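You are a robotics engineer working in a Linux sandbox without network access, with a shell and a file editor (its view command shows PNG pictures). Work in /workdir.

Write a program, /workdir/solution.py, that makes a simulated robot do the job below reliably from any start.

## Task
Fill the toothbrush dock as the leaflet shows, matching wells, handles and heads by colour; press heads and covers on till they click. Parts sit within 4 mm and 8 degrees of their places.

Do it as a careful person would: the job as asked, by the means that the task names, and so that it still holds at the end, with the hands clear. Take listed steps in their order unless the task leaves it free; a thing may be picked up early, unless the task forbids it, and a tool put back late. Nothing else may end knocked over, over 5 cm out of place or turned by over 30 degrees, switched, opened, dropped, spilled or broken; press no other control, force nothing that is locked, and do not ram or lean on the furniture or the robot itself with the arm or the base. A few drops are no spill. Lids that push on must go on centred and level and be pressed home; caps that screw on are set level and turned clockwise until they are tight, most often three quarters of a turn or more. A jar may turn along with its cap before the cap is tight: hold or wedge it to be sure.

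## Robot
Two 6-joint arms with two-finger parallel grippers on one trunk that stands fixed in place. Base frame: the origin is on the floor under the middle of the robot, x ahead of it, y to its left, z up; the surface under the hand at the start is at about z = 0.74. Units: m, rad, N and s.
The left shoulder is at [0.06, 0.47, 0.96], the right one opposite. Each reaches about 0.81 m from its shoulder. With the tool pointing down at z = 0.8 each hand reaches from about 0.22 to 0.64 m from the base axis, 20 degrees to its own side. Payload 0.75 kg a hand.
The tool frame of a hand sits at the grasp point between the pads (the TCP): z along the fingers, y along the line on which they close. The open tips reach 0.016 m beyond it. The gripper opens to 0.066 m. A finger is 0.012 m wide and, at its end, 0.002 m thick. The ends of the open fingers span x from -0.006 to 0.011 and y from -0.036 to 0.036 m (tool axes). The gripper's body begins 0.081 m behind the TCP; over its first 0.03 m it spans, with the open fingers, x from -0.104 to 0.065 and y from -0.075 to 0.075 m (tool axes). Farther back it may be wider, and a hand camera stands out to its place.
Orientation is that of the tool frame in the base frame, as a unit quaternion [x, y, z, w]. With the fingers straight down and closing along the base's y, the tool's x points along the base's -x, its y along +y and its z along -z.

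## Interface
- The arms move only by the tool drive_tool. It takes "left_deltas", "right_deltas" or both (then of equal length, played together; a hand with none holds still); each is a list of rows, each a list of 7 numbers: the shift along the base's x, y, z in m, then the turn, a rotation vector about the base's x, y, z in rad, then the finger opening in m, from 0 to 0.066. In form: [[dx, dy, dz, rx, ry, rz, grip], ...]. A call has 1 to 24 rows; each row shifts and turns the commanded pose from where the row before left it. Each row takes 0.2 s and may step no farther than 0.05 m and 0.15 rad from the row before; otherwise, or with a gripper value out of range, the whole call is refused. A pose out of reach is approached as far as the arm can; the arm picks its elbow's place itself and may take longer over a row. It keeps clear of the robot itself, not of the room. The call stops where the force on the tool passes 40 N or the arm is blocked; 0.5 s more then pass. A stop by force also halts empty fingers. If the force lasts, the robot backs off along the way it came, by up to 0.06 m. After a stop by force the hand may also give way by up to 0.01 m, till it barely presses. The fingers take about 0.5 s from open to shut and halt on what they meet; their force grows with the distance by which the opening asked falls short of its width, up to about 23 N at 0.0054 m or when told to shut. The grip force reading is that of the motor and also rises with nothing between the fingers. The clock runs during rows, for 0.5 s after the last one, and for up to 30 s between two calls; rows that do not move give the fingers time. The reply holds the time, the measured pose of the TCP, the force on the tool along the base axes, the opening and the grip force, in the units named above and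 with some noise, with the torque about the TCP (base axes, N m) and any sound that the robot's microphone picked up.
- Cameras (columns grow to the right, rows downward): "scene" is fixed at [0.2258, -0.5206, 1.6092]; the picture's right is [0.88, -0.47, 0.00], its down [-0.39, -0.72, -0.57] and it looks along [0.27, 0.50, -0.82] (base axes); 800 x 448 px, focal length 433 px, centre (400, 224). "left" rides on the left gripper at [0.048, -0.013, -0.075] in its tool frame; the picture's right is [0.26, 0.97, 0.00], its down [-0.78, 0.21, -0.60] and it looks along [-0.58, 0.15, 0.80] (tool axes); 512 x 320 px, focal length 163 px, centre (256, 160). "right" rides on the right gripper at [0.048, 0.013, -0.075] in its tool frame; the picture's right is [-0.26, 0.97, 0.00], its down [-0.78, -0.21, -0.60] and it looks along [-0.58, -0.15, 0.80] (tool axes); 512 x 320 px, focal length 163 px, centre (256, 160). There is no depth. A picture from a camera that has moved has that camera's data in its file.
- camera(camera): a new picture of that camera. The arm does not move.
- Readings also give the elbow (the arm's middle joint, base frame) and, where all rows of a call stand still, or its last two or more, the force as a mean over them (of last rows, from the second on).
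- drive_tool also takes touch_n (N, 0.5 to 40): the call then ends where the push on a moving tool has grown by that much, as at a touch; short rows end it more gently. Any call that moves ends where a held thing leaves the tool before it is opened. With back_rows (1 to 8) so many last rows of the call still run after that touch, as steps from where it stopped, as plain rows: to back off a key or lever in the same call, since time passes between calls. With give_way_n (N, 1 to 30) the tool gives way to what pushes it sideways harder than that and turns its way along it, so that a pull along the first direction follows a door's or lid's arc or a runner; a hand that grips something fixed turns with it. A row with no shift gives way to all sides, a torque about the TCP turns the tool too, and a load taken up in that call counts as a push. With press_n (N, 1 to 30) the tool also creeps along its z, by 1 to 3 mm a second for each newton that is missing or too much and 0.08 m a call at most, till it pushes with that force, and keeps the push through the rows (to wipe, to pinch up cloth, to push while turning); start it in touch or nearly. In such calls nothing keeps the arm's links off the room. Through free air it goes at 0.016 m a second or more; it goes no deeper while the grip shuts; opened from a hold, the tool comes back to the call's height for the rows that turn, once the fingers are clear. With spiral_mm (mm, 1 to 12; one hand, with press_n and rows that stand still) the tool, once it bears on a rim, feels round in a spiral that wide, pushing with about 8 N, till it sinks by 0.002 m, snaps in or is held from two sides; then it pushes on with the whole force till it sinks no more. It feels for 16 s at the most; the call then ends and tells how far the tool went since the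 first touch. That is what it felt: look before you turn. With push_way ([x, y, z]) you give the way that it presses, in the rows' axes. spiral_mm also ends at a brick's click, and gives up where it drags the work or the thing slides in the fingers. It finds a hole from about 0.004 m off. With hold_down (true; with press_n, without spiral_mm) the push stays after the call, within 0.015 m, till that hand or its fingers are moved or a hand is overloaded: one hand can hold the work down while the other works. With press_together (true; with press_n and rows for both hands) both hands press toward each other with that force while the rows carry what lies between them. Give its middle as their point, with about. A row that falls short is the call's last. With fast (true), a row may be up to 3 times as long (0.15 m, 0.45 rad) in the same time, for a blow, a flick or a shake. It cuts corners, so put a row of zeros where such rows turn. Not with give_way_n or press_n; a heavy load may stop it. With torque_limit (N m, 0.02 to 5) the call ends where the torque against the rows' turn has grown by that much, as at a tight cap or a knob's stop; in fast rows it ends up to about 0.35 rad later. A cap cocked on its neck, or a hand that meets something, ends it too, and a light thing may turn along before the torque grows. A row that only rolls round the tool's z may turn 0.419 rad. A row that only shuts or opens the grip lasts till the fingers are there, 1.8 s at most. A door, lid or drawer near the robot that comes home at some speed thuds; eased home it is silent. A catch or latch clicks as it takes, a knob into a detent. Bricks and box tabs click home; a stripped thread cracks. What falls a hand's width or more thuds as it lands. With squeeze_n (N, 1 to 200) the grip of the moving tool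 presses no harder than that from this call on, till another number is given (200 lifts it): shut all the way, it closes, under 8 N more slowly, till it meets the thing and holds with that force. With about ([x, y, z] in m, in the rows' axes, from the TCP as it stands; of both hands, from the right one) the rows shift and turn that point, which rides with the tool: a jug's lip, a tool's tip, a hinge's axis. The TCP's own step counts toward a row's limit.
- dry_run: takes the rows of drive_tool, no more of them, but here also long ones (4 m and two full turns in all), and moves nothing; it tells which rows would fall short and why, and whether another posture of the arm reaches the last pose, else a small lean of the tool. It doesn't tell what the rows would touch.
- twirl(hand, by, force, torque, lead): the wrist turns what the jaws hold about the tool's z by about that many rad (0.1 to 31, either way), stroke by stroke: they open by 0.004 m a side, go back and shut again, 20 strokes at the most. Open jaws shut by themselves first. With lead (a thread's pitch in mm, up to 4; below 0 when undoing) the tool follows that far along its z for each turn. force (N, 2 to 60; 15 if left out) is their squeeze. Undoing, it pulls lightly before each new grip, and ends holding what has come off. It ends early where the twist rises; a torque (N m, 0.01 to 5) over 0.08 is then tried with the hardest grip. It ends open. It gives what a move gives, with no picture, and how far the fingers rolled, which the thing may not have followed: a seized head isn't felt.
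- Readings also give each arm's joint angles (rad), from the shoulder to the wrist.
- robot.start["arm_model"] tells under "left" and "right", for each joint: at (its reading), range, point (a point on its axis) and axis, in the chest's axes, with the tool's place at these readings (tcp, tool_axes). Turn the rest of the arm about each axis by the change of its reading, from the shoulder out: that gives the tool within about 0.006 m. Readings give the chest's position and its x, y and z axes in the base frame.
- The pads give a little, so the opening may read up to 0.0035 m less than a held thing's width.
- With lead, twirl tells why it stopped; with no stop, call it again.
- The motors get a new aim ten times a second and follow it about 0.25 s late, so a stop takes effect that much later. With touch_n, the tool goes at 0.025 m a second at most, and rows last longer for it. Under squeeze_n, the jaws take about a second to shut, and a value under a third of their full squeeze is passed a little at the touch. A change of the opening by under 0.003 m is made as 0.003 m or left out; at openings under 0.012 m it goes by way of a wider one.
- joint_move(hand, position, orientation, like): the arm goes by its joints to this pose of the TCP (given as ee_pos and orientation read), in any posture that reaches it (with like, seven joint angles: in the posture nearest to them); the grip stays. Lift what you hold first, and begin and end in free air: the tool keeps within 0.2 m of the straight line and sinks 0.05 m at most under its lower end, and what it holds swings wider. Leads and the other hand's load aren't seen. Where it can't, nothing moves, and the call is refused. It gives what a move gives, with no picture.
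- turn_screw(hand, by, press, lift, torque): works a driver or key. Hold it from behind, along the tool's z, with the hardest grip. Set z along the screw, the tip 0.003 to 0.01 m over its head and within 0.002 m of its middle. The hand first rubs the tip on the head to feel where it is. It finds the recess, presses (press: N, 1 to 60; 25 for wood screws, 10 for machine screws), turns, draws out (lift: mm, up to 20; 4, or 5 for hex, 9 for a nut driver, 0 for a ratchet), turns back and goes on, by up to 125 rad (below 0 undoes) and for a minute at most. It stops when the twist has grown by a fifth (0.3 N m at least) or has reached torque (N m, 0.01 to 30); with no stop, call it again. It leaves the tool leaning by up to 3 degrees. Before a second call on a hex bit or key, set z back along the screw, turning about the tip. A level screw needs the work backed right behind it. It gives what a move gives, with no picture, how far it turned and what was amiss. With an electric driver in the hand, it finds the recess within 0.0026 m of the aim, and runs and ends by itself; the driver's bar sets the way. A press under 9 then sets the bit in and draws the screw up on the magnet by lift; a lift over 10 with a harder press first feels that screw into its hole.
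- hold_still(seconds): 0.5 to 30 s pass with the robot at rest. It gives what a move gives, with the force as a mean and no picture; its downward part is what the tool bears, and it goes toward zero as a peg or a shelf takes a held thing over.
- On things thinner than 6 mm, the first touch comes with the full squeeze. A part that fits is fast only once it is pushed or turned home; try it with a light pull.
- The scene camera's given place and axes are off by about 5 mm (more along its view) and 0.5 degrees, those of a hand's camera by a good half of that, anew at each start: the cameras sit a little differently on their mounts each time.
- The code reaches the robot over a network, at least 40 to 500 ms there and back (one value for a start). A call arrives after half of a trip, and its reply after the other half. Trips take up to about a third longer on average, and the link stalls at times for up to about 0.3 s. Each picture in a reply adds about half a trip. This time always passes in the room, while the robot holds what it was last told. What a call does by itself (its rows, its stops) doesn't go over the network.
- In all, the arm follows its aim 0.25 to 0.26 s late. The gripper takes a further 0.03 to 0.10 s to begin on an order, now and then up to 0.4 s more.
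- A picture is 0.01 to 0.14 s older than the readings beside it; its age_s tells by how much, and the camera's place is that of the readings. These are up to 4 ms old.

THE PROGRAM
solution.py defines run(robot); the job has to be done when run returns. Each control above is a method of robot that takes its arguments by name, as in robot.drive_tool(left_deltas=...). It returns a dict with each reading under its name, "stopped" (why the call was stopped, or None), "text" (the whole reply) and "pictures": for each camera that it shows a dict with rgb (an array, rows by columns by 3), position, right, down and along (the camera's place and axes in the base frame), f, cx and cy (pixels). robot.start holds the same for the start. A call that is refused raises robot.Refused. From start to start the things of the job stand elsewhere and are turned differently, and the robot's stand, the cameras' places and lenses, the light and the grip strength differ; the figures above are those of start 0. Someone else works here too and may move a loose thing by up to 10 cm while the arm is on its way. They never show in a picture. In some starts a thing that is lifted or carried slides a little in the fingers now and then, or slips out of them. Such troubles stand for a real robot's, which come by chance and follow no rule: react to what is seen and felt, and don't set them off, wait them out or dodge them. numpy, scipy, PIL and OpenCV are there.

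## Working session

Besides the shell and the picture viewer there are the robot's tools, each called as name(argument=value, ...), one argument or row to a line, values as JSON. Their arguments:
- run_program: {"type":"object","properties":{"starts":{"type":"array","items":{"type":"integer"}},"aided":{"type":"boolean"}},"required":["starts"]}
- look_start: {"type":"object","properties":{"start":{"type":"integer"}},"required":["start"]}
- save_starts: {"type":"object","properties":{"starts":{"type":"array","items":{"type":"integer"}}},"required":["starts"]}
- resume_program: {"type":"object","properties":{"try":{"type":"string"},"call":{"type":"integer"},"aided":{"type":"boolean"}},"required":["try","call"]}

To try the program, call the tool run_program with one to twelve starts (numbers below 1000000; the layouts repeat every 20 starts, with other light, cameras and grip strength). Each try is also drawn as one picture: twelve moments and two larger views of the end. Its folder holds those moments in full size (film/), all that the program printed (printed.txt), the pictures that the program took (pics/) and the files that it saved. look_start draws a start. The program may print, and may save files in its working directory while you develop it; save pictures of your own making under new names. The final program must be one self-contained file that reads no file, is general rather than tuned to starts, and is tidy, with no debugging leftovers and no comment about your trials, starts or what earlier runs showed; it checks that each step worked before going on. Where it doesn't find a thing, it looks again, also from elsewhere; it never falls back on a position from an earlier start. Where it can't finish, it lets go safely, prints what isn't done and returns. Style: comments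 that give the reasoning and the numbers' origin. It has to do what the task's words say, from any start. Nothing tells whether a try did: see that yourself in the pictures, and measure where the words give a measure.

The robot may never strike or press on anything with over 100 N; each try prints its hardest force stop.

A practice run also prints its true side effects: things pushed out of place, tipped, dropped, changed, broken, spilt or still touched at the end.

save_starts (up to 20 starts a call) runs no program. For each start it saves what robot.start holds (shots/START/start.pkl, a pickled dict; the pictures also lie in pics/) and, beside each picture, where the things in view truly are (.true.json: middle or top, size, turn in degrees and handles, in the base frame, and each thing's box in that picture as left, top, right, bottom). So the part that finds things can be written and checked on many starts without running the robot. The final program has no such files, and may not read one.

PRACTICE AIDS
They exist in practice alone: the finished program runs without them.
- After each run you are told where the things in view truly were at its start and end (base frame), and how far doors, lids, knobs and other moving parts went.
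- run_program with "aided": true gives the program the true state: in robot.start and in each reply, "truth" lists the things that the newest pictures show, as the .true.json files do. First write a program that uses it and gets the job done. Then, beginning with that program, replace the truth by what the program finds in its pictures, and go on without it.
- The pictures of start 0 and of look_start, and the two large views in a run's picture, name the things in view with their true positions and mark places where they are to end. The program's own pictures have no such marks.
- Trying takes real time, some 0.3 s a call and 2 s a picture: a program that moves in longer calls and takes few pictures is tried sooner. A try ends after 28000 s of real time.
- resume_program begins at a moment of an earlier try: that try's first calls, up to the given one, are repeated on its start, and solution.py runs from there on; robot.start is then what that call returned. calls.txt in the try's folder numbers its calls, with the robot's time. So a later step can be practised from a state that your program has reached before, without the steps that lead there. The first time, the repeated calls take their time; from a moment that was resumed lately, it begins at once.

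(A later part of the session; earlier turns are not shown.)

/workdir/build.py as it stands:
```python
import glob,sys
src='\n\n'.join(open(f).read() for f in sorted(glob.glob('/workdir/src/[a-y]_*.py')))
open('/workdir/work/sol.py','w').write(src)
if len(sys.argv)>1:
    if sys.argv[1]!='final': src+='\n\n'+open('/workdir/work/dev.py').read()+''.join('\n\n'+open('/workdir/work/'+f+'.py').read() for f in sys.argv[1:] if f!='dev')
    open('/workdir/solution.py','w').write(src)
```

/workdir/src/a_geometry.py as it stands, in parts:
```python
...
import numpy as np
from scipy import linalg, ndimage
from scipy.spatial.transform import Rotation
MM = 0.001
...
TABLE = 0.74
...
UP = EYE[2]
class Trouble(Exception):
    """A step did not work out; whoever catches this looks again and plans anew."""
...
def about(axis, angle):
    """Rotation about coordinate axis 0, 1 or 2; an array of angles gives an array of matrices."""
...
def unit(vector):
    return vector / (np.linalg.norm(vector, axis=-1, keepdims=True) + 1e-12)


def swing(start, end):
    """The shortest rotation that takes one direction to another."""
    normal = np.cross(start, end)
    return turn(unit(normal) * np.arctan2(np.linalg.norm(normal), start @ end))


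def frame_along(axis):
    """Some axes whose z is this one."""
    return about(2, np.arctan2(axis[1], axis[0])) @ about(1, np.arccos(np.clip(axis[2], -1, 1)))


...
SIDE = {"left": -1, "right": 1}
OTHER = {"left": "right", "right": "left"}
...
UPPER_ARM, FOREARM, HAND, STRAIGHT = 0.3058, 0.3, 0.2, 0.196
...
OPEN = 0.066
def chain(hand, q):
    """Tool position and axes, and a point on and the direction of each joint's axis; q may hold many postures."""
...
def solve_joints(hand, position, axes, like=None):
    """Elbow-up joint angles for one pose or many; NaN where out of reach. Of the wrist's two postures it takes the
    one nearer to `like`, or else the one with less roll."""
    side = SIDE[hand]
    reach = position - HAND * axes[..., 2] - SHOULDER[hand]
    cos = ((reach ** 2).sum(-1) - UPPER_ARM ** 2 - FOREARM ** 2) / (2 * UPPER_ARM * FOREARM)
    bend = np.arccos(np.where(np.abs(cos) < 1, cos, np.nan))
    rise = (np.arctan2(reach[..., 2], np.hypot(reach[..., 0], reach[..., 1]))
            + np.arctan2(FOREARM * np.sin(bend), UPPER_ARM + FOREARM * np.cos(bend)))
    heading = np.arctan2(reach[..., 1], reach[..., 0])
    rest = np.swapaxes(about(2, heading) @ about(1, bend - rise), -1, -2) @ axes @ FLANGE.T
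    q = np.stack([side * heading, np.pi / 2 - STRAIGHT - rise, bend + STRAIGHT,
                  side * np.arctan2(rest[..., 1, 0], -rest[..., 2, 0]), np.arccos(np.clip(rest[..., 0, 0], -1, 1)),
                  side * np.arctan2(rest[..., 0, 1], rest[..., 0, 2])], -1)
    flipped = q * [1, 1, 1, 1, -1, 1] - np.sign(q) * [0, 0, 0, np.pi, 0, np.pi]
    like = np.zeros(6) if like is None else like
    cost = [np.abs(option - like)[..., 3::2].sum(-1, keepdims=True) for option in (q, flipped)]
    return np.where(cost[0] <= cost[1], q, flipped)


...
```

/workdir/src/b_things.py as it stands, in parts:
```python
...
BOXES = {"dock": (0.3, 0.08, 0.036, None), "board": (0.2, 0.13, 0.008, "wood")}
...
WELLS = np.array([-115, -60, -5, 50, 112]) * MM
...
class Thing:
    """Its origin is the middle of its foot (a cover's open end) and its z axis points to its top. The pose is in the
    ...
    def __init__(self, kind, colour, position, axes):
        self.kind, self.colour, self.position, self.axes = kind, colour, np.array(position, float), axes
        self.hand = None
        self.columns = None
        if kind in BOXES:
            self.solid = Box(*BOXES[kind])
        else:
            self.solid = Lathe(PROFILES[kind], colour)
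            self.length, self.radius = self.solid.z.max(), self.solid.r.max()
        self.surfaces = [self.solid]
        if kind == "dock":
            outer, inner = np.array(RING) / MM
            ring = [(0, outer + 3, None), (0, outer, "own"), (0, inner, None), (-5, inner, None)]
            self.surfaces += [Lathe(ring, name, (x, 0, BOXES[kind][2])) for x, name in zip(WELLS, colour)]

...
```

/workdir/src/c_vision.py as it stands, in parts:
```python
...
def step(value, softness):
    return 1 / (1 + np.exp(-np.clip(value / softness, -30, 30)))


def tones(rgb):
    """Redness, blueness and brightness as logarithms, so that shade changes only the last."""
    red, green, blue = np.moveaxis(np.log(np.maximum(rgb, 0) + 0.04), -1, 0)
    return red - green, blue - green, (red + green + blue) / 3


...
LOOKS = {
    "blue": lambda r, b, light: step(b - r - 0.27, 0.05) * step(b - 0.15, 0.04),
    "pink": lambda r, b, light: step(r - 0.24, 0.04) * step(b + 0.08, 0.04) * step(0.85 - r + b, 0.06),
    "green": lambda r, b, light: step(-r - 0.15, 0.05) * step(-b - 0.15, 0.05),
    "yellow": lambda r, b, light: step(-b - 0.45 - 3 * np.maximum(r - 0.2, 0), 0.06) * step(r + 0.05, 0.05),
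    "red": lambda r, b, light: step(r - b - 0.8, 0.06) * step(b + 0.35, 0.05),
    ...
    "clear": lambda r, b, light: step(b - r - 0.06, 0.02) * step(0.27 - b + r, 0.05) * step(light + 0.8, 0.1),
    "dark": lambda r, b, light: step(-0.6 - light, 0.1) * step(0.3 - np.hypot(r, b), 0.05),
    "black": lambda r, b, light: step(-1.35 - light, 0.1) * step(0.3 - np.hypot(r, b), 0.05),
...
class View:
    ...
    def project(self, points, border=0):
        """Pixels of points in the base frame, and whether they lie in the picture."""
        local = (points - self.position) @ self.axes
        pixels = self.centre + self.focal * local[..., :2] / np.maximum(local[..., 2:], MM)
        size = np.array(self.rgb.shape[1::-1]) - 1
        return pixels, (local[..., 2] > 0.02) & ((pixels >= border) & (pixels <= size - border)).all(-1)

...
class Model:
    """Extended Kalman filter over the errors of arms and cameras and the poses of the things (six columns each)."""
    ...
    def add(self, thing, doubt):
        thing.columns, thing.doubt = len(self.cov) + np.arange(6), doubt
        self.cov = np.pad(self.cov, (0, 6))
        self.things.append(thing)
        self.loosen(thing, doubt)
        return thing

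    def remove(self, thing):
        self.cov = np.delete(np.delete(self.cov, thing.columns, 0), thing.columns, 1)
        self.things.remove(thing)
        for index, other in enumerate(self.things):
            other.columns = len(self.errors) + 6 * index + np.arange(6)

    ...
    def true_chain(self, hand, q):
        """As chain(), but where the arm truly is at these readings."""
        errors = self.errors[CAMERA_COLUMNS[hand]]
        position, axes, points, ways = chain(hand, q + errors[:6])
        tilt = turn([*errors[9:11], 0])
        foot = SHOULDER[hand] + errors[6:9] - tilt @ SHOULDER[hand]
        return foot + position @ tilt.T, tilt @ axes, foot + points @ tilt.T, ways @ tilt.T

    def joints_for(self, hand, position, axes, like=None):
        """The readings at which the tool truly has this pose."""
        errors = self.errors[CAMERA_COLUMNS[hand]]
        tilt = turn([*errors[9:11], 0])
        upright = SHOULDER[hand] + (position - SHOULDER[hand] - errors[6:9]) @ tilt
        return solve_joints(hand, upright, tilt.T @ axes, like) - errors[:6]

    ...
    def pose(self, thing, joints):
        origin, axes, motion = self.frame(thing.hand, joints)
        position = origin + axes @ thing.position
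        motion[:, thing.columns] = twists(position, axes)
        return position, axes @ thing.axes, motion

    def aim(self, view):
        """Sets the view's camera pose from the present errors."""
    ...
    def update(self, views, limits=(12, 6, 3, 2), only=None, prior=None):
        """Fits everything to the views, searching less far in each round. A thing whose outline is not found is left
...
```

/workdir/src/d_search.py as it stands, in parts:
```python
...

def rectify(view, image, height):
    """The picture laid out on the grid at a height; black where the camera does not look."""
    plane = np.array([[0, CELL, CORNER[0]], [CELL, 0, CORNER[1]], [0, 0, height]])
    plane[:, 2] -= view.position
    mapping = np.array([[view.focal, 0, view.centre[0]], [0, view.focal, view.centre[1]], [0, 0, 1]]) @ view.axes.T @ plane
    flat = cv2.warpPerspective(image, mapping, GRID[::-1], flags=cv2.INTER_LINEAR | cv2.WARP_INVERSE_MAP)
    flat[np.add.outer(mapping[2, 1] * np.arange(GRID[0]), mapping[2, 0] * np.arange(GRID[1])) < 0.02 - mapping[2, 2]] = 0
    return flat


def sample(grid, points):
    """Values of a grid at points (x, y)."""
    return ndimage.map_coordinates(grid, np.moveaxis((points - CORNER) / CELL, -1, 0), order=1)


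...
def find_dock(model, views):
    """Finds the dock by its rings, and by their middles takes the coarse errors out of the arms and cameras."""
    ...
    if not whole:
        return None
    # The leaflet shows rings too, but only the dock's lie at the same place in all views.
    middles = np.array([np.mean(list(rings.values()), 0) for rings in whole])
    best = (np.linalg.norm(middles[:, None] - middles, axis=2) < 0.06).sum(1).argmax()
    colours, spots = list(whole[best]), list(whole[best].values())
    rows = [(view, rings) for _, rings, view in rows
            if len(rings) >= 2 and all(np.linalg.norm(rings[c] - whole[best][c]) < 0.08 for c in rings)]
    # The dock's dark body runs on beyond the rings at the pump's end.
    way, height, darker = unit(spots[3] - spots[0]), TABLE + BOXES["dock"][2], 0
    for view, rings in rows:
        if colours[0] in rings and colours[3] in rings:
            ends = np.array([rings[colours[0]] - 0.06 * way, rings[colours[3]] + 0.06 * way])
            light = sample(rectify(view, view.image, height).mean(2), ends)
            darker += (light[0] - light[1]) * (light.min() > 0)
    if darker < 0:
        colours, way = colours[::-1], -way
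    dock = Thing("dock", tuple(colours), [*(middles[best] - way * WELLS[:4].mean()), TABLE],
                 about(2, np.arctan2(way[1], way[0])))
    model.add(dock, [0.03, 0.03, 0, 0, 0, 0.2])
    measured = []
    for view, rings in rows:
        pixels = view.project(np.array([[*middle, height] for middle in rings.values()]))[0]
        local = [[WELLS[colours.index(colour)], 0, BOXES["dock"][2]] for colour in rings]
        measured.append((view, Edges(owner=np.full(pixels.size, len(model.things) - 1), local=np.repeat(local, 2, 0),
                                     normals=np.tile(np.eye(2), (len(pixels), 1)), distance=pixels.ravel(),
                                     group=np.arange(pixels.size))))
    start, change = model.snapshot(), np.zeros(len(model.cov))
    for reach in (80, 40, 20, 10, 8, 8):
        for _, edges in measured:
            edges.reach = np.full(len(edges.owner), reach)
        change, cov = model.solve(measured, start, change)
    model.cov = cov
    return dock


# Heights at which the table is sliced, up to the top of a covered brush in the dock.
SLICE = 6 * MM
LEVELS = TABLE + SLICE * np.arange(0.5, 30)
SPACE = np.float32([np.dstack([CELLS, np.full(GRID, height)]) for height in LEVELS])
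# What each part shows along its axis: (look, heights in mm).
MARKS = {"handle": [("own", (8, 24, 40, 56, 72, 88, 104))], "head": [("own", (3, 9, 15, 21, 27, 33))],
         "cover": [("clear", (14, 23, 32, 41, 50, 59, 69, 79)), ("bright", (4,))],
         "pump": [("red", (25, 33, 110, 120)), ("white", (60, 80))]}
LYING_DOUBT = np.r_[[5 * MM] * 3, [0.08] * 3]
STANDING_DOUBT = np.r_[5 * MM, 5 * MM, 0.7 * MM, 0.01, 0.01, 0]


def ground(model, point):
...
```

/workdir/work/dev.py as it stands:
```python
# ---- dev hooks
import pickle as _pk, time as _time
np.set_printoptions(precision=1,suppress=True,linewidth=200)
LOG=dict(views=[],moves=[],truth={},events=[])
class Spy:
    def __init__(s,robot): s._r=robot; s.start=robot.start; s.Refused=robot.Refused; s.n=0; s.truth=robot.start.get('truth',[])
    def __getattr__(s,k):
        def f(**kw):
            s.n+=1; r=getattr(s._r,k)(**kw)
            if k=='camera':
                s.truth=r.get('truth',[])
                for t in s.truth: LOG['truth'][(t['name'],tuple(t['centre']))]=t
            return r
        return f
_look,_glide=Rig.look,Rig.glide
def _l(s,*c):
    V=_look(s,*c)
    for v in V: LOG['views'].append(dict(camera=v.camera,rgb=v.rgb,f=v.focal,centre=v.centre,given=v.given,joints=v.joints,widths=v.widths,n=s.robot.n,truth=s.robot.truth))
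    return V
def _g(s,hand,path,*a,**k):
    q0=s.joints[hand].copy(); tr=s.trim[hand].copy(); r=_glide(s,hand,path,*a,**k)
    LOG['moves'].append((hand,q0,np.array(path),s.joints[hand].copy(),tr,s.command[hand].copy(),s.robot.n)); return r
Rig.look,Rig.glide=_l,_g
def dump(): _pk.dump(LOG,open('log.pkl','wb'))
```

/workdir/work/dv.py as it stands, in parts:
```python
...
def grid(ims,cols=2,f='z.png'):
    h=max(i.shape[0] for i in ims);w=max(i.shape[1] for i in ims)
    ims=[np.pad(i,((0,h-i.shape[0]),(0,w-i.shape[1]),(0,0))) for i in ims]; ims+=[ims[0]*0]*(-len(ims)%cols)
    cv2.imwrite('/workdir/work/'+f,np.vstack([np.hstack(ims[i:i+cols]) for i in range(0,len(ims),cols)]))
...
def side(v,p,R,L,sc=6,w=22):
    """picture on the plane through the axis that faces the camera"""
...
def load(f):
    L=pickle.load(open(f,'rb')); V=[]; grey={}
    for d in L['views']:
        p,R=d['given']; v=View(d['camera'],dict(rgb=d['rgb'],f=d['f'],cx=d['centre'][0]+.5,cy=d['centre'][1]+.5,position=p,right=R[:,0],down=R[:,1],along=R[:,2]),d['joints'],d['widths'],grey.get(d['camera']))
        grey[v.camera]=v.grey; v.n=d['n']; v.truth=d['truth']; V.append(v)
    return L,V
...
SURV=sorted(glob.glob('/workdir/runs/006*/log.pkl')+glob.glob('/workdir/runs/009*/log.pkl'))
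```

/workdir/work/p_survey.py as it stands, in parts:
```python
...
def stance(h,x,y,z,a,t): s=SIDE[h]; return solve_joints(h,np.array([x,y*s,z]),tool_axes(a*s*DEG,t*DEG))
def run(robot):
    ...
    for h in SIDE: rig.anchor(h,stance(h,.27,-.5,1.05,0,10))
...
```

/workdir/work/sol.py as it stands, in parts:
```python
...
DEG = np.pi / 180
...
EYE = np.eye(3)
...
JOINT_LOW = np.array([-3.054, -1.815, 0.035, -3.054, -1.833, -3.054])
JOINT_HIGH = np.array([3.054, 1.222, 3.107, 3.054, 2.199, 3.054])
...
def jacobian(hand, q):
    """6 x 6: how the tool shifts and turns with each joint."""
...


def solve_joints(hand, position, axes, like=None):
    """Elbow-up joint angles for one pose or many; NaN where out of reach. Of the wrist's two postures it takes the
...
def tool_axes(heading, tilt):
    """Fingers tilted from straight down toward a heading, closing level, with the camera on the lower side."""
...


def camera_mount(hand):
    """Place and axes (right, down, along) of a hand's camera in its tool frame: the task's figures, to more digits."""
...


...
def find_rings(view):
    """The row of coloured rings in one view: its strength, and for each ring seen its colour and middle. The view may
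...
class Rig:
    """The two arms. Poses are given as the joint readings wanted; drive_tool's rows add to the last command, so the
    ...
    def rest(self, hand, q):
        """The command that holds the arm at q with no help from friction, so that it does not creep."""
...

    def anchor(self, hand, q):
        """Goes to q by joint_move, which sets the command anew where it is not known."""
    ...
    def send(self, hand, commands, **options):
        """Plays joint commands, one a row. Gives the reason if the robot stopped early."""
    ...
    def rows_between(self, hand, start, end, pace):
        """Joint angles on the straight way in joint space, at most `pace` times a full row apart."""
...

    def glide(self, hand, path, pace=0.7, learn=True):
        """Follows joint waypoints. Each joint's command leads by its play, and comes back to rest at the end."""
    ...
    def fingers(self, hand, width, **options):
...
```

```bash
cd /workdir/work && cat > t17.py <<'E'
from dv import *
L,V=load(SURV[0])
mask=np.median([LOOKS['black'](*tones(v.image))>.3 for v in V[10:]],0)>.5
mask=cv2.dilate(cv2.morphologyEx(mask.astype(np.uint8),cv2.MORPH_CLOSE,np.ones((25,25))),np.ones((7,7)))>0
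G=np.mgrid[.33:.69:10j,-.55:.55:23j].reshape(2,-1).T; P=np.r_[np.c_[G,np.full(len(G),.755)],np.c_[G,np.full(len(G),.83)][::2]]
W=np.exp(-.5*((P[:,0]-.52)/.14)**2)*np.where(P[:,2]>.8,.5,1)
off,mount=camera_mount('right')
def info(c):
    p=np.array(c[:3]); R=tool_axes(c[3]*DEG,c[4]*DEG); q=solve_joints('right',p,R)
    if np.isnan(q).any() or (q<JOINT_LOW+.25).any() or (q>JOINT_HIGH-.25).any() or q[2]<.5 or abs(q[4])<.3 or abs(q[3])>1.3 or abs(q[5])>2.3 or p[2]<.985 or p[0]<.27 or p[0]>.6 or p[1]>-.05 or abs(c[4])>50: return None
    if (p+R@[-.1,0,-.1])[0]>.68: return None
    J=0
    for s in (1,-1):
        X=P*[1,s,1]; e=p+R@off; l=(X-e)@R@mount; px=np.array([256,160])+163*l[:,:2]/np.maximum(l[:,2:],1e-3)
        ok=(l[:,2]>.05)&(px>12).all(1)&(px<[500,308]).all(1); ok[ok]&=~mask[tuple(px[ok].astype(int).T[::-1])]
        d=np.linalg.norm(X-e,axis=1); u=(X-e)/d[:,None]*[1,s,1]; w=ok*np.minimum(1,.28/d)**3
        J=J+w[:,None,None]*(EYE-u[:,:,None]*u[:,None])
    return J
def cost(J): return (W*np.trace(np.linalg.inv(J+.15*EYE),axis1=1,axis2=2)).sum()/W.sum()
exec(open('p_survey.py').readline())
rng=np.random.default_rng(0); C=[]
while len(C)<3000:
    c=np.r_[rng.uniform([.27,-.6,.985,-180,-10],[.6,-.05,1.04,180,50])]; c=np.r_[c[:3].round(2),(c[3:]/5).round()*5]; J=info(c)
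    if J is not None: C.append((c,J.astype(np.float32)))
N=9; S=list(range(N))
for it in range(3):
    for k in range(N):
        base=sum(C[i][1] for j,i in enumerate(S) if j!=k); S[k]=int(np.argmin([cost(base+J) for c,J in C]))
    print(cost(sum(C[i][1] for i in S)))
Q=np.array([solve_joints('right',C[i][0][:3],tool_axes(*C[i][0][3:]*DEG)) for i in S]); q0=solve_joints('right',np.array([.27,-.5,1.05]),tool_axes(0,10*DEG))
D=np.abs(np.r_[Q,[q0]][:,None]-np.r_[Q,[q0]]).max(2)
best=min(itertools.permutations(range(N)),key=lambda p:D[(N,)+p,p+(N,)].sum()); print(D[(N,)+best,best+(N,)].sum())
print([tuple(C[S[i]][0].tolist()) for i in best]); print(Q[list(best)])
J=sum(C[i][1] for i in S); print(np.trace(np.linalg.inv(J+.15*EYE),axis1=1,axis2=2)[:230].reshape(10,23)[:,:12].round(1))
E
OMP_NUM_THREADS=1 python3 t17.py
```

```text
1.7105301057073092
1.6948176800297359
1.6948176800297359
8.30867347989212
[(0.33, -0.39, 0.99, 80.0, -5.0), (0.36, -0.57, 0.99, 80.0, 15.0), (0.59, -0.51, 1.0, 110.0, 5.0), (0.59, -0.51, 1.0, 110.0, 5.0), (0.57, -0.37, 0.99, 110.0, -5.0), (0.52, -0.26, 0.99, 80.0, -5.0), (0.44, -0.1, 0.99, 35.0, -5.0), (0.43, -0.12, 0.99, 15.0, -5.0), (0.3, -0.15, 0.99, 10.0, 40.0)]
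[[ 0.34 -0.2   2.03 -0.08  1.36 -1.04]
 [-0.48 -0.07  1.91  0.25  1.39 -1.93]
 [-0.1   0.73  0.66  0.08  1.79 -2.01]
 [-0.1   0.73  0.66  0.08  1.79 -2.01]
 [ 0.23  0.6   0.93 -0.09  1.61 -1.7 ]
 [ 0.46  0.59  0.94 -0.07  1.66 -0.94]
 [ 0.77  0.78  0.6   0.01  1.85  0.16]
 [ 0.74  0.63  0.86  0.04  1.72  0.48]
 [ 1.21 -0.05  2.03 -0.77  0.92  1.44]]
[[3.7 2.7 2.1 2.7 3.2 2.8 2.  1.9 1.7 1.9 1.7 1.7]
 [3.4 2.2 2.  2.  2.4 1.6 1.9 1.4 1.6 1.6 1.6 1.6]
 [2.8 2.2 1.7 2.1 1.9 1.4 1.2 1.2 1.4 1.4 1.3 1.2]
 [2.2 1.9 1.6 1.5 1.5 1.2 1.2 1.2 1.2 1.2 1.2 1.1]
 [2.  1.9 1.5 1.4 1.4 1.4 1.3 1.3 1.4 1.4 1.3 1.4]
 [2.1 1.9 1.5 1.5 1.5 1.5 1.5 1.4 1.5 1.4 1.4 1.3]
 [2.3 2.  1.7 1.8 1.6 1.7 1.8 1.5 1.5 1.5 1.5 1.4]
 [2.5 2.2 1.8 1.9 2.  1.9 1.9 1.8 1.8 1.6 1.5 1.5]
 [2.8 2.4 2.1 2.  1.9 2.  2.2 2.  2.  1.7 1.7 1.7]
 [3.2 3.  2.1 2.2 3.  3.1 4.  3.1 2.6 2.2 1.9 1.9]]
```

```bash
cd /workdir && python3 - <<'E'
d=open('src/d_search.py').read()
i=d.index("    # The dock's dark body runs on"); j=d.index("    dock = Thing(")
d=d[:i]+'''    # The dock's grey body runs on for 100 mm beyond the rings at the pump's end, and for 35 mm at the other.
    way, height, longer = unit(spots[3] - spots[0]), TABLE + BOXES["dock"][2], 0
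    beyond = np.array([along * way + across * way[::-1] * [-1, 1] for along in (55, 70, 85) for across in (-30, 30)]) * MM
    for view, rings in rows:
        if colours[0] in rings and colours[3] in rings:
            grey = LOOKS["grey"](*tones(rectify(view, view.image, height)))
            longer += sample(grey, rings[colours[3]] + beyond).sum() - sample(grey, rings[colours[0]] - beyond).sum()
    print('longer', longer)
    if longer < 0:
        colours, way = colours[::-1], -way
'''+d[j:]
open('src/d_search.py','w').write(d)
c=open('src/c_vision.py').read()
c=c.replace('''    "dark": lambda''','''    "grey": lambda r, b, light: step(light + 1.05, 0.08) * step(-0.33 - light, 0.04) * step(0.15 - np.hypot(r, b), 0.03),
    "dark": lambda''')
open('src/c_vision.py','w').write(c)
a=open('src/a_geometry.py').read()
a=a.replace("cost = [np.abs(option - like)[..., 3::2].sum(-1, keepdims=True) for option in (q, flipped)]","cost = [np.abs(option - like)[..., 3::2] @ [[4], [1]] for option in (q, flipped)]")
a=a.replace("one nearer to `like`, or else the one with less roll.","one nearer to `like`, or else the one with less roll of the forearm.")
a=a.replace('''    return about(2, np.arctan2(axis[1], axis[0])) @ about(1, np.arccos(np.clip(axis[2], -1, 1)))''','''    return about(2, np.arctan2(axis[..., 1], axis[..., 0])) @ about(1, np.arccos(np.clip(axis[..., 2], -1, 1)))''')
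open('src/a_geometry.py','w').write(a)
b=open('src/b_things.py').read()
b=b.replace('''        self.hand = None
        self.columns = None
''','''        self.hand = self.columns = self.doubt = self.carrier = None
        self.pegs = []
''')
open('src/b_things.py','w').write(b)
E
cat > src/f_planning.py <<'E'
# ---------------------------------------------------------------- planning

# A finger's cross-sections in the tool frame (mm): z, x from and to, and y from and to, counted from its pad. The
# body is a set of balls (x, y, z, radius): rail, motor, wrist, the block on the -x side and the camera on the +x side.
# Both follow the task's spans and the pictures of one hand taken by the other.
FINGER_SECTIONS = np.array([[15.7, -1.5, 9.6, 0, 2], [3, -6, 11, 0, 7.7], [-20.6, -14.5, 16, 3, 19],
                            [-54, -27, 25, 7, 35], [-81, -30, 30, 7, 40]])
BODY_BALLS = np.array([[x, y, -99, 21] for x in (-12, 12) for y in (-58, -29, 0, 29, 58)]
                      + [[0, 0, -130, 42], [0, 0, -165, 40], [0, 0, -200, 40], [-45, 0, -130, 27], [-82, -8, -102, 26],
                         [-82, 8, -102, 26], [-75, 0, -122, 28], [48, 0, -92, 22], [35, 0, -110, 22]]) * MM
ARM_RADIUS = 0.04
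# Cylinders (height, radius in mm) that enclose each part.
BULK = {"handle": ((121, 14), (139, 2)), "head": ((68, 7.5),), "cover": ((84, 13),), "pump": ((126, 17),)}
# Pegs on the heads' board (x, y; height and radius), on which some covers stand.
PEGS, PEG_SIZE = np.array([[x, 32, 0] for x in (-75, -25, 25, 75)]) * MM, (19 * MM, 10 * MM)
# In passing the hand keeps this far from things, and farther from the other arm, which the robot guards itself.
MARGIN, ARM_MARGIN = 0.02, 0.05


def finger_balls():
    balls = []
    for z in (14.5, 11, 6, 0, -8, -18, -30, -45, -62):
        low, high, inner, outer = (np.interp(-z, -FINGER_SECTIONS[:, 0], column) for column in FINGER_SECTIONS.T[1:])
        radius = (outer - inner) / 2
        balls += [[x, inner + radius, z, radius] for x in np.linspace(low + radius, high - radius, 3)]
    return np.array(balls) * MM


FINGER_BALLS = finger_balls()


def arm_balls(model, hand, q, width, load=None):
    """Centres and radii of balls that enclose an arm at one posture or many: body, links, fingers and what it holds."""
    position, axes, points, _ = model.true_chain(hand, q)
    finger = FINGER_BALLS + [0, width / 2, 0, 0]
    local = [BODY_BALLS, [[48 * MM, 13 * MM * SIDE[hand], -80 * MM, 18 * MM]], finger, finger * [1, -1, 1, 1]]
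    if load:
        heights = np.linspace(0.5 * load.radius, load.length - 0.5 * load.radius, 9)
        local.append(np.c_[load.position + np.outer(heights, load.axes[:, 2]), np.full(9, load.radius)])
    local = np.concatenate(local)
    shares = np.array([[0.7, 0.3, 0], [0.35, 0.65, 0], [0, 1, 0], [0, 0.8, 0.2], [0, 0.6, 0.4], [0, 0.4, 0.6], [0, 0.2, 0.8]])
    centres = np.concatenate([shares @ points[..., 1:4, :],
                              position[..., None, :] + local[:, :3] @ np.swapaxes(axes, -1, -2)], -2)
    return centres, np.r_[np.full(len(shares), ARM_RADIUS), local[:, 3]]


def strain(q):
    """How awkward a posture is: 0 if easy, infinite near a joint's end, a stretched elbow or a straight wrist."""
    room = np.concatenate([q - JOINT_LOW, JOINT_HIGH - q, q[..., 2:3] - STRAIGHT - 0.2, np.abs(q[..., 4:5]) - 0.1], -1)
    return np.where((room > 0.12).all(-1), (np.maximum(0.4 - room, 0) ** 2).sum(-1) * 12, np.inf)


class World:
    """What one arm has to keep clear of: table, things, the leaflet behind the dock, and the other arm at the postures
    in `others`."""

    def __init__(self, model, hand, others=(), ignore=None):
        self.model, self.hand = model, hand
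        things = [thing for thing in model.things if not thing.hand and thing is not ignore]
        self.boxes = [thing for thing in things if thing.kind in BOXES]
        rods = [[*thing.position, *thing.axes[:, 2], height * MM, radius * MM]
                for thing in things for height, radius in BULK.get(thing.kind, ())]
        rods += [[*(thing.position + thing.axes @ peg), *UP, *PEG_SIZE] for thing in things for peg in thing.pegs]
        self.rods = np.reshape(rods, (-1, 8))
        self.far = max([0.69] + [(thing.position + thing.solid.corners @ thing.axes.T)[:, 0].max() for thing in self.boxes])
        centres, radii = arm_balls(model, OTHER[hand], np.reshape(others, (-1, 6)), OPEN)
        large = radii > 3 * MM
        self.balls = centres[:, large].reshape(-1, 3), np.tile(radii[large], len(centres))

    def distance(self, points):
        """From each of n points to the table and the things; negative inside."""
        nearest = points[:, 2] - TABLE
        for box in self.boxes:
            beyond = np.abs((points - box.position) @ box.axes - box.solid.centre) - box.solid.half
            nearest = np.minimum(nearest, np.linalg.norm(np.maximum(beyond, 0), axis=1) + np.minimum(beyond.max(1), 0))
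        feet, ways, (lengths, radii) = self.rods[:, :3], self.rods[:, 3:6], self.rods[:, 6:].T
        along = points @ ways.T - (feet * ways).sum(1)
        out = np.sqrt(np.abs(spatial.distance.cdist(points, feet, "sqeuclidean") - along ** 2)) - radii
        along = np.maximum(-along, along - lengths)
        rods = np.where((along > 0) & (out > 0), np.hypot(along, out), np.maximum(along, out))
        return np.minimum(nearest, rods.min(1, initial=np.inf))

    def clearance(self, q, width, load=None):
        """The least gap at each of n postures; minus infinity for those out of reach."""
        gaps = np.full(len(q), -np.inf)
        valid = np.nonzero(~np.isnan(q).any(1))[0]
        for batch in np.array_split(valid, len(valid) // 100 + 1):
            centres, radii = arm_balls(self.model, self.hand, q[batch], width, load)
            gap = self.distance(centres.reshape(-1, 3)).reshape(centres.shape[:2]) - radii
            large = radii > 3 * MM
            centres, radii = centres[:, large], radii[large]
            # The leaflet leans back behind the dock and is 0.27 m high.
            leaflet = np.maximum(self.far + 0.3 * (centres[..., 2] - TABLE) - centres[..., 0], centres[..., 2] - TABLE - 0.27)
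            leaflet = np.maximum(leaflet, np.abs(centres[..., 1] - 0.04) - 0.3)
            apart = spatial.distance.cdist(centres.reshape(-1, 3), self.balls[0]) - self.balls[1]
            apart = apart.min(1, initial=np.inf).reshape(centres.shape[:2]) - ARM_MARGIN + MARGIN
            gaps[batch] = np.minimum(gap.min(1), (np.minimum(leaflet, apart) - radii).min(1))
        return gaps

    def route(self, start, goal, width, load=None):
        """Joint waypoints that keep the margin, except near the two ends, where it has to grow from what it is there.
        Where the straight way is blocked, it tries ways that rise or back off first and come down last."""
        ends = np.array([start, goal])
        spots, gaps = chain(self.hand, ends)[0], self.clearance(ends, width, load)

        def free(one, other):
            q = np.linspace(one, other, int(np.abs(other - one) @ [50, 50, 40, 20, 20, 8]) + 2)
            need = (gaps - 1.5 * MM + 0.15 * spatial.distance.cdist(chain(self.hand, q)[0], spots)).min(1)
            return (self.clearance(q, width, load) >= np.minimum(need, MARGIN)).all()

        def steps_from(q):
            position, axes = chain(self.hand, q)[:2]
            shifts = [length * way for length in (0.05, 0.11) for way in (UP, -axes[:, 2], UP - axes[:, 2])]
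            steps = [*solve_joints(self.hand, position + shifts, np.tile(axes, (6, 1, 1)), q),
                     *(q + np.outer((0.15, 0.3, 0.5), [0, -1, 0.3, 0, 0, 0]))]
            return [q] + [step for step in steps if (step > JOINT_LOW + 0.1).all() and (step < JOINT_HIGH - 0.1).all()
                          and step[2] > STRAIGHT + 0.25 and free(q, step)]

        if free(start, goal):
            return [goal]
        high = [np.r_[waist, -0.3, 1.5, ends.mean(0)[3:]] for waist in np.linspace(start[0], goal[0], 3)]
        paths = [[start, one, *middle, other, goal] for one, other in itertools.product(steps_from(start), steps_from(goal))
                 for middle in ([], high[1:2], high[::2])]
        for path in sorted(paths, key=lambda path: np.abs(np.diff(path, axis=0)).max(1).sum() + 0.1 * len(path)):
            if all(free(one, other) for one, other in zip(path[1:-2], path[2:-1])):
                return [q for before, q in zip(path, path[1:]) if q is not before]
        raise Trouble(f"the {self.hand} hand finds no free way")


# Where along its axis a part may be held (mm, the best first), and how far from the fingertips' ends the axis may lie.
GRIP_HEIGHTS = {"handle": (85, 97, 70), "head": (15, 19), "cover": (58, 68, 46, 34), "pump": (78, 88, 62)}
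GRIP_POINTS = np.array([[2.5, 0, 3], [3.5, 0, 8.5]]) * MM
# The fingers come in with this gap on each side, from this far back; the part is then lifted this high.
FINGER_GAP, STAND_OFF, LIFT = 5 * MM, 0.06, 0.045
SPINS = np.arange(0, 360, 12) * DEG


class Hold:
    """Ways to hold a part: its foot and its axis in the tool frame, and how much each is disliked. The part's lower
    end points to the tool's +x side, where the camera sees it, or along the fingers."""

    def __init__(self, feet, ways, cost=0):
        self.feet, self.ways, self.cost = np.atleast_2d(feet), np.atleast_2d(ways), cost

    @classmethod
    def all_for(cls, part):
        rows = [(point - height * MM * way, way, 0.15 * rank + 0.2 * depth + 0.5 * (slant * DEG - 0.7) ** 2)
                for rank, height in enumerate(GRIP_HEIGHTS[part.kind]) for depth, point in enumerate(GRIP_POINTS)
                for slant in range(20, 125, 10) for way in [-about(1, slant * DEG)[:, 2]]]
        return cls(*(np.array(column) for column in zip(*rows)))

    def one(self, index):
        return Hold(self.feet[index], self.ways[index])

    def tool_poses(self, foot, way):
        """The tool poses, for each hold and each spin about the part's axis, at which the part has this pose."""
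        axes = frame_along(way) @ about(2, SPINS) @ np.swapaxes(frame_along(self.ways), 1, 2)[:, None]
        return foot - (axes @ self.feet[:, None, :, None])[..., 0], axes

    def aligned(self, axes, foot, way):
        """The tool pose nearest to these axes at which the part has this pose."""
        axes = swing(axes @ self.ways[0], way) @ axes
        return foot - axes @ self.feet[0], axes


def stances(world, part, holds, foot, way, rise):
    """For each hold the best posture with the part at this pose, and its cost. The same motions serve to take a part
    and to set it down: along the fingers with them open, and up by `rise` with them shut."""
    positions, axes = holds.tool_poses(foot, way)
    shape, positions, axes = positions.shape[:2], positions.reshape(-1, 3), axes.reshape(-1, 3, 3)
    width = 2 * (part.radius + FINGER_GAP)
    q = world.model.joints_for(world.hand, positions, axes)
    awkward, tight = strain(q), np.full(len(q), np.inf)
    for back, up, opening in ((0, 0, width), (0, 1, width), (1, 0, OPEN), (0.25, 0, width), (0.55, 0, width), (0, 0.4, width)):
        live = np.isfinite(awkward) & (tight > -4 * MM)
        there = world.model.joints_for(world.hand, positions[live] - back * STAND_OFF * axes[live, :, 2] + up * rise * UP,
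                                       axes[live], q[live])
        awkward[live] = np.maximum(awkward[live], strain(there) + 10 * (np.abs(there - q[live]).max(1) > 0.9))
        tight[live] = np.minimum(tight[live], world.clearance(there, opening))
    cost = awkward + (np.maximum(8 * MM - tight, 0) / (4 * MM)) ** 2 + 0.1 * q[:, 3] ** 2 + 0.03 * q[:, 5] ** 2
    cost = np.where(np.isfinite(awkward) & (tight > -4 * MM), cost, np.inf).reshape(shape)
    best = np.arange(shape[0]), cost.argmin(1)
    return cost[best], q.reshape(*shape, 6)[best]


def viewpoint(world, now, points, blinds, beside):
    """A posture from which the hand's camera sees the points well: near, clear of the balls in `blinds`, at right
    angles to the direction `beside` that they are seen from already, and not far from the posture `now`."""
    heading, tilt, sideways, distance = (grid.ravel() for grid in np.meshgrid(
        np.arange(0, 360, 15) * DEG, np.array([30, 45, 60, 75]) * DEG, np.array([-30, 0, 30]) * DEG, (0.17, 0.22, 0.28, 0.36, 0.46)))
    axes = tool_axes(heading, tilt)
    # The band of the picture that the fingers leave free is centred 7 degrees from the tool's z, toward its -x.
    sight = (axes @ about(0, sideways) @ about(1, -7 * DEG))[..., 2]
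    eyes = points.mean(0) - distance[:, None] * sight
    q = world.model.joints_for(world.hand, eyes - axes @ camera_mount(world.hand)[0], axes)
    live = np.isfinite(strain(q))
    live[live] = world.clearance(q[live], OPEN) > MARGIN + 5 * MM
    if not live.any():
        return None
    q, eyes, sight, distance = q[live], eyes[live], sight[live], distance[live]
    lines = points[:, None] + np.linspace(0.022, 0.16, 24)[:, None] * unit(eyes[:, None] - points)[:, :, None]
    lines, shape = lines.reshape(-1, 3), lines.shape[:3]
    gaps = np.minimum(world.distance(lines), (spatial.distance.cdist(lines, blinds[0]) - blinds[1]).min(1))
    hidden = (gaps.reshape(shape).min(2) < 4 * MM).mean(1)
    cost = (8 * distance + 4 * hidden + 2 * (unit(sight[:, :2]) @ unit(beside[:2])) ** 2 + sight[:, 2] ** 2
            + 0.5 * strain(q) + 0.3 * np.abs(q - now).max(1))
    return q[cost.argmin()]
E
sed -i 's/from scipy import linalg, ndimage/from scipy import linalg, ndimage, spatial/' src/a_geometry.py
python3 build.py; cd work; cat > t18.py <<'E'
from dv import *
for f in SURV:
    L,V=load(f); m=Model(); d=find_dock(m,V); T=[t for t in L['truth'].values() if t['name']=='toothbrush dock'][0]; print((d.position[:2]-T['centre'][:2])*1e3)
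E
python3 t18.py | paste - -
```

```text
longer -22.042164	[-2.57  2.85]
longer -33.2939	[-1.9  2.4]
longer -14.913897	[-3.75 -1.28]
longer -24.29868	[7.22 0.21]
longer 4.8225613	[-1.2  -0.87]
longer -10.53954	[ 1.1  -5.18]
longer 24.616444	[ 6.36 -4.28]
longer -21.419682	[-2.45 -4.19]
```

```bash
cd /workdir/work && cat > t19.py <<'E'
from dv import *
ims=[]
for i in (4,5):
    L,V=load(SURV[i]); m=Model(); d=find_dock(m,V); m.update(V,(10,6,3,2)); n=0
    for v in V:
        s,r=find_rings(v)
        if len(r)==4 and n<6:
            xx,yy=np.mgrid[-.2:.22:.002,-.06:.06:.002]; P=d.position+np.dstack([xx,yy,0*xx+.036])@d.axes.T
            im=cv2.remap(v.image,v.project(P)[0].astype(np.float32),None,cv2.INTER_LINEAR); g=LOOKS['grey'](*tones(im)); n+=1
            ims.append(cv2.resize(np.hstack([np.clip(im[...,::-1]*180,0,255),np.repeat(g[...,None]*255,3,2)]).astype(np.uint8),None,fx=1.7,fy=1.7))
    ims+=[ims[0]*0]*(6-n)
grid(ims,6)
E
python3 t19.py
```

```text
longer 4.8225613
longer -10.53954
```

View /workdir/work/z.png

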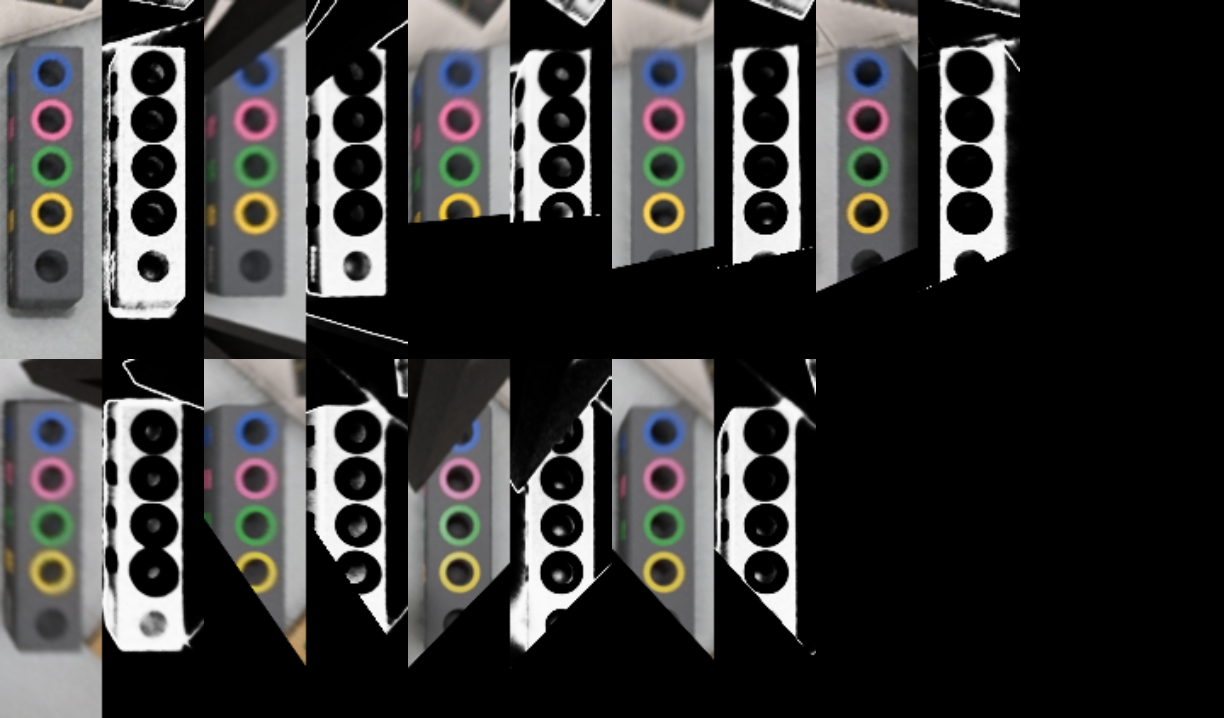

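```bash
cd /workdir && python3 - <<'E'
d=open('src/d_search.py').read()
i=d.index("    # The dock's grey body runs on"); j=d.index("    dock = Thing(")
d=d[:i]+'''    way, height = unit(spots[3] - spots[0]), TABLE + BOXES["dock"][2]
'''+d[j:]
d=d.replace('''    model.cov = cov
    return dock
''','''    model.cov = cov
    # The dock's grey body runs on for 100 mm beyond the rings at the pump's end, and for 35 mm at the other.
    centre = dock.position + dock.axes[:, 0] * WELLS[:4].mean()
    beyond = np.array([[along, across, 0] for along in (135, 150, 165) for across in (-28, 28)]) * MM @ dock.axes.T
    longer = 0
    for view in views:
        model.aim(view)
        grey = LOOKS["grey"](*tones(rectify(view, view.image, height)))
        longer += sample(grey, (centre + beyond)[:, :2]).sum() - sample(grey, (centre - beyond)[:, :2]).sum()
    print('longer', longer)
    if longer < 0:
        model.remove(dock)
        dock = Thing("dock", dock.colour[::-1], 2 * centre - dock.position, dock.axes @ about(2, np.pi))
        model.add(dock, DOCK_DOUBT)
    return dock
''').replace("model.add(dock, [0.03, 0.03, 0, 0, 0, 0.2])","model.add(dock, DOCK_DOUBT)").replace('''

def rectify(''','''DOCK_DOUBT = [0.03, 0.03, 0, 0, 0, 0.2]


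def rectify(''').replace("-1)\n\nDOCK","-1)\nDOCK")
open('src/d_search.py','w').write(d)
E
python3 build.py; cd work; python3 t18.py | paste - -; grep -n "stopped\|text" ../runs/00[3478]*/printed.txt | head -5 | cut -c1-600
```

```text
longer -71.85551	[-2.59  2.81]
longer -71.673965	[-2.08  2.27]
longer -47.835346	[-3.74 -1.28]
longer -45.211254	[7.29 0.34]
longer 52.988342	[-1.2  -0.87]
longer -53.746323	[ 1.1  -5.07]
longer 54.84057	[ 6.36 -4.28]
longer -78.49728	[-2.03 -4.21]
../runs/003_start0/printed.txt:3:zero t 0.8 stopped None pics []
../runs/003_start0/printed.txt:6:zero t 1.7 stopped None pics []
../runs/003_start0/printed.txt:10:zero t 2.5 stopped None pics []
../runs/003_start0/printed.txt:14:cam t None stopped None pics ['left']
../runs/003_start0/printed.txt:15:taken dict_keys(['stopped', 'text', 'taken', 'truth', 'pictures']) 0.5237934589385986
```

```bash
cd /workdir && cat > work/p_press.py <<'E'
def stance(h,x,y,z,a,t): s=SIDE[h]; return solve_joints(h,np.array([x,y*s,z]),tool_axes(a*s*DEG,t*DEG))
def run(robot):
    robot=Spy(robot); rig=Rig(robot); h='right'; R=[]
    def rec(tag):
        r=rig.reply; R.append((tag,rig.command[h].copy(),rig.joints[h].copy(),np.r_[r[h+'_contact_force'],r[h+'_ft_torque']],r['stopped']))
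        print(tag,'cmd',chain(h,rig.command[h])[0]*1e3,'at',chain(h,rig.joints[h])[0]*1e3,R[-1][3],r['stopped'])
    rig.anchor(h,stance(h,.45,-.48,.95,0,30)); rig.fingers(h,0)
    K=np.array([45,265,110,78,37,10.])
    for x,a,t in ((.5,0,30),(.62,-25,45),(.45,40,20)):
        rig.glide(h,[stance(h,x,-.48,.82,a,t)]); rec('free'); q=stance(h,x,-.48,.752,a,t); rig.glide(h,[q],pace=.3,learn=False); rec('touch')
        q=rig.joints[h].copy(); J=jacobian(h,q)
        for F in ([0,0,-5],[0,0,-10],[0,0,-20],[0,4,-20],[0,-4,-20],[4,0,-20],[-4,0,-20],[0,0,-30],[0,0,-10],[0,0,0]):
            c=rig.rest(h,q)+J[:3].T@F/K; st=rig.send(h,rig.rows_between(h,rig.command[h],c,.2)+[c,c,c]); rec(str(F))
            if st: print(rig.reply['text']); break
        if st: break
        rig.glide(h,[stance(h,x,-.48,.82,a,t)],learn=False)
    rig.anchor(h,stance(h,.62,-.48,.82,0,45)); rig.glide(h,[stance(h,.62,-.48,.765,0,45)]); rec('near')
    rig.send(h,[rig.command[h]]*15,press_n=15,push_way=[0,0,-1]); rec('press_n'); print(rig.reply['text'])
    rig.send(h,[rig.command[h]]*4); rec('after')
    rig.glide(h,[stance(h,.62,-.48,.82,0,45)],learn=False); rec('up')
    _pk.dump(R,open('R.pkl','wb'))
E
python3 build.py p_press
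```

```text
(no output)
```

run_program(
  starts=[14],
)

```text
start 14: the program ran to its end; ended at 107 s after 49 calls; force stops 0; side effects: none; picture: runs/010_start14/film.png
truly, at the start (base frame, m): toothbrush dock middle [0.494, 0.015, 0.758], turned -35.0 degrees; blue toothbrush handle middle [0.565, 0.321, 0.817], turned -94.0 degrees; pink toothbrush handle middle [0.571, 0.392, 0.817], turned -94.0 degrees; green toothbrush handle middle [0.56, 0.249, 0.817], turned -94.0 degrees; yellow toothbrush handle middle [0.497, 0.29, 0.817], turned -94.0 degrees; toothpaste pump middle [0.51, 0.413, 0.811], turned 113.0 degrees; blue brush head middle [0.491, -0.219, 0.782], turned -99.0 degrees; brush cover middle [0.562, -0.18, 0.79], turned -99.0 degrees; pink brush head middle [0.475, -0.318, 0.782], turned -99.0 degrees; brush cover middle [0.554, -0.23, 0.79], turned -99.0 degrees; green brush head middle [0.499, -0.17, 0.782], turned -99.0 degrees; brush cover middle [0.346, -0.164, 0.753], turned 153.0 degrees; yellow brush head middle [0.483, -0.269, 0.782], turned -99.0 degrees; brush cover middle [0.393, -0.08, 0.753], turned 124.0 degrees; brush head board middle [0.519, -0.249, 0.749], turned -99.0 degrees
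truly, at the end (base frame, m): toothbrush dock middle [0.494, 0.015, 0.758], turned -35.0 degrees; blue toothbrush handle middle [0.565, 0.321, 0.817], turned -94.0 degrees; pink toothbrush handle middle [0.571, 0.392, 0.817], turned -94.0 degrees; green toothbrush handle middle [0.56, 0.249, 0.817], turned -94.0 degrees; yellow toothbrush handle middle [0.497, 0.29, 0.817], turned -94.0 degrees; toothpaste pump middle [0.51, 0.413, 0.811], turned 113.0 degrees; blue brush head middle [0.491, -0.219, 0.782], turned -99.0 degrees; brush cover middle [0.562, -0.18, 0.79], turned -99.0 degrees; pink brush head middle [0.475, -0.318, 0.782], turned -99.0 degrees; brush cover middle [0.554, -0.23, 0.79], turned -99.0 degrees; green brush head middle [0.499, -0.17, 0.782], turned -99.0 degrees; brush cover middle [0.346, -0.164, 0.753], turned 153.0 degrees; yellow brush head middle [0.483, -0.269, 0.782], turned -99.0 degrees; brush cover middle [0.393, -0.08, 0.753], turned 124.0 degrees; brush head board middle [0.519, -0.249, 0.749], turned -99.0 degrees
1  0.   0. ] None
free cmd [ 454.8 -481.   827.2] at [ 449.4 -479.2  819.3] [ 1.3  0.4 -1.   0.   0.1  0. ] None
touch cmd [ 455.4 -481.4  759. ] at [ 450.2 -480.4  758.7] [-7.5 -0.9 16.4  0.1  0.2 -0. ] None
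[0, 0, -5] cmd [ 449.9 -481.   761. ] at [ 449.9 -480.5  758.9] [ 1.7  0.   5.  -0.   0.1  0. ] None
[0, 0, -10] cmd [ 444.3 -480.1  756.3] at [ 449.9 -480.4  758.8] [2.6 0.5 8.6 0.1 0.1 0. ] None
[0, 0, -20] cmd [ 432.9 -478.3  747.3] at [ 449.8 -480.6  758.6] [10.6 -0.1 12.1  0.1 -0.1  0. ] None
[0, 4, -20] cmd [ 429.5 -462.8  746.8] at [ 449.2 -480.3  758.8] [10.2 -6.6 12.2 -0.2 -0.2  0. ] None
[0, -4, -20] cmd [ 435.6 -494.   747.9] at [ 449.1 -480.7  758.6] [ 7.3  8.  13.6  0.1 -0.1 -0. ] None
[4, 0, -20] cmd [ 442.7 -481.2  751.5] at [ 449.  -480.4  758.6] [ 0.3  0.2 16.   0.   0.1  0. ] None
[-4, 0, -20] cmd [ 422.9 -475.4  743.5] at [ 448.3 -480.5  758.7] [14.5 -0.8 12.9 -0.1 -0.3 -0.1] None
[0, 0, -30] cmd [ 421.2 -476.5  738.8] at [ 448.2 -480.7  758.4] [12.5 -1.1 23.9  0.  -0.1  0.1] None
[0, 0, -10] cmd [ 444.3 -480.1  756.3] at [ 448.1 -480.2  758.8] [ 1.5  0.4  7.5 -0.1 -0.  -0. ] None
[0, 0, 0] cmd [ 455.5 -481.9  765.8] at [ 447.7 -479.2  759.1] [-2.2  0.   1.8 -0.  -0.   0. ] None
near cmd [ 626.9 -480.   779.4] at [ 620.  -480.   765.9] [-0.1 -0.9  0.8 -0.   0.1 -0. ] None
press_n cmd [ 626.9 -480.   779.4] at [ 623.6 -480.3  759.9] [-14.9   0.2  16.6   0.    0.2   0. ] None
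t: 103.1
left_ee_pos: [0.3568, 0.6757, 0.9717]
left_orientation: [-0.001, 1.0, -0.007, -0.012]
left_contact_force: [0.0, -1.0, 0.2]
left_mean force: [-0.01, 0.03, 0.05]
left_ft_torque: [0.0, -0.02, -0.02]
left_width: 0.0659
left_finger_force: 0.0
left_joint angles: [-0.604, 0.065, 0.0, 1.789, -0.003, 1.316, -0.6]
left_elbow: [0.1249, 0.5151, 1.2548]
right_ee_pos: [0.6235, -0.4804, 0.76]
right_orientation: [0.0, 0.918, 0.0, 0.396]
right_contact_force: [-14.9, 0.2, 16.6]
right_mean force: [-12.61, -0.06, 14.08]
right_ft_torque: [0.01, 0.2, 0.04]
right_width: 0.0
right_finger_force: 26.3
right_joint angles: [-0.024, 0.737, 0.0, 1.792, -0.094, -0.202, 0.075]
right_elbow: [0.305, -0.476, 1.142]
right joints allow a turn about the tool's z of: [2.967, -3.142]
chest position: [-0.0004, 0.0003, 0.9602]
chest axes: [[1.0, 0.0, 0.0006], [0.0, 1.0, -0.0002], [-0.0006, 0.0002, 1.0]]
after cmd [ 626.9 -480.   779.4] at [ 623.7 -480.3  759.9] [-14.2   0.7  16.7  -0.    0.2  -0. ] None
up cmd [ 625.8 -479.4  834.3] at [ 617.2 -480.6  796. ] [-0.9 -0.8 -0.9  0.  -0.1 -0. ] None
```

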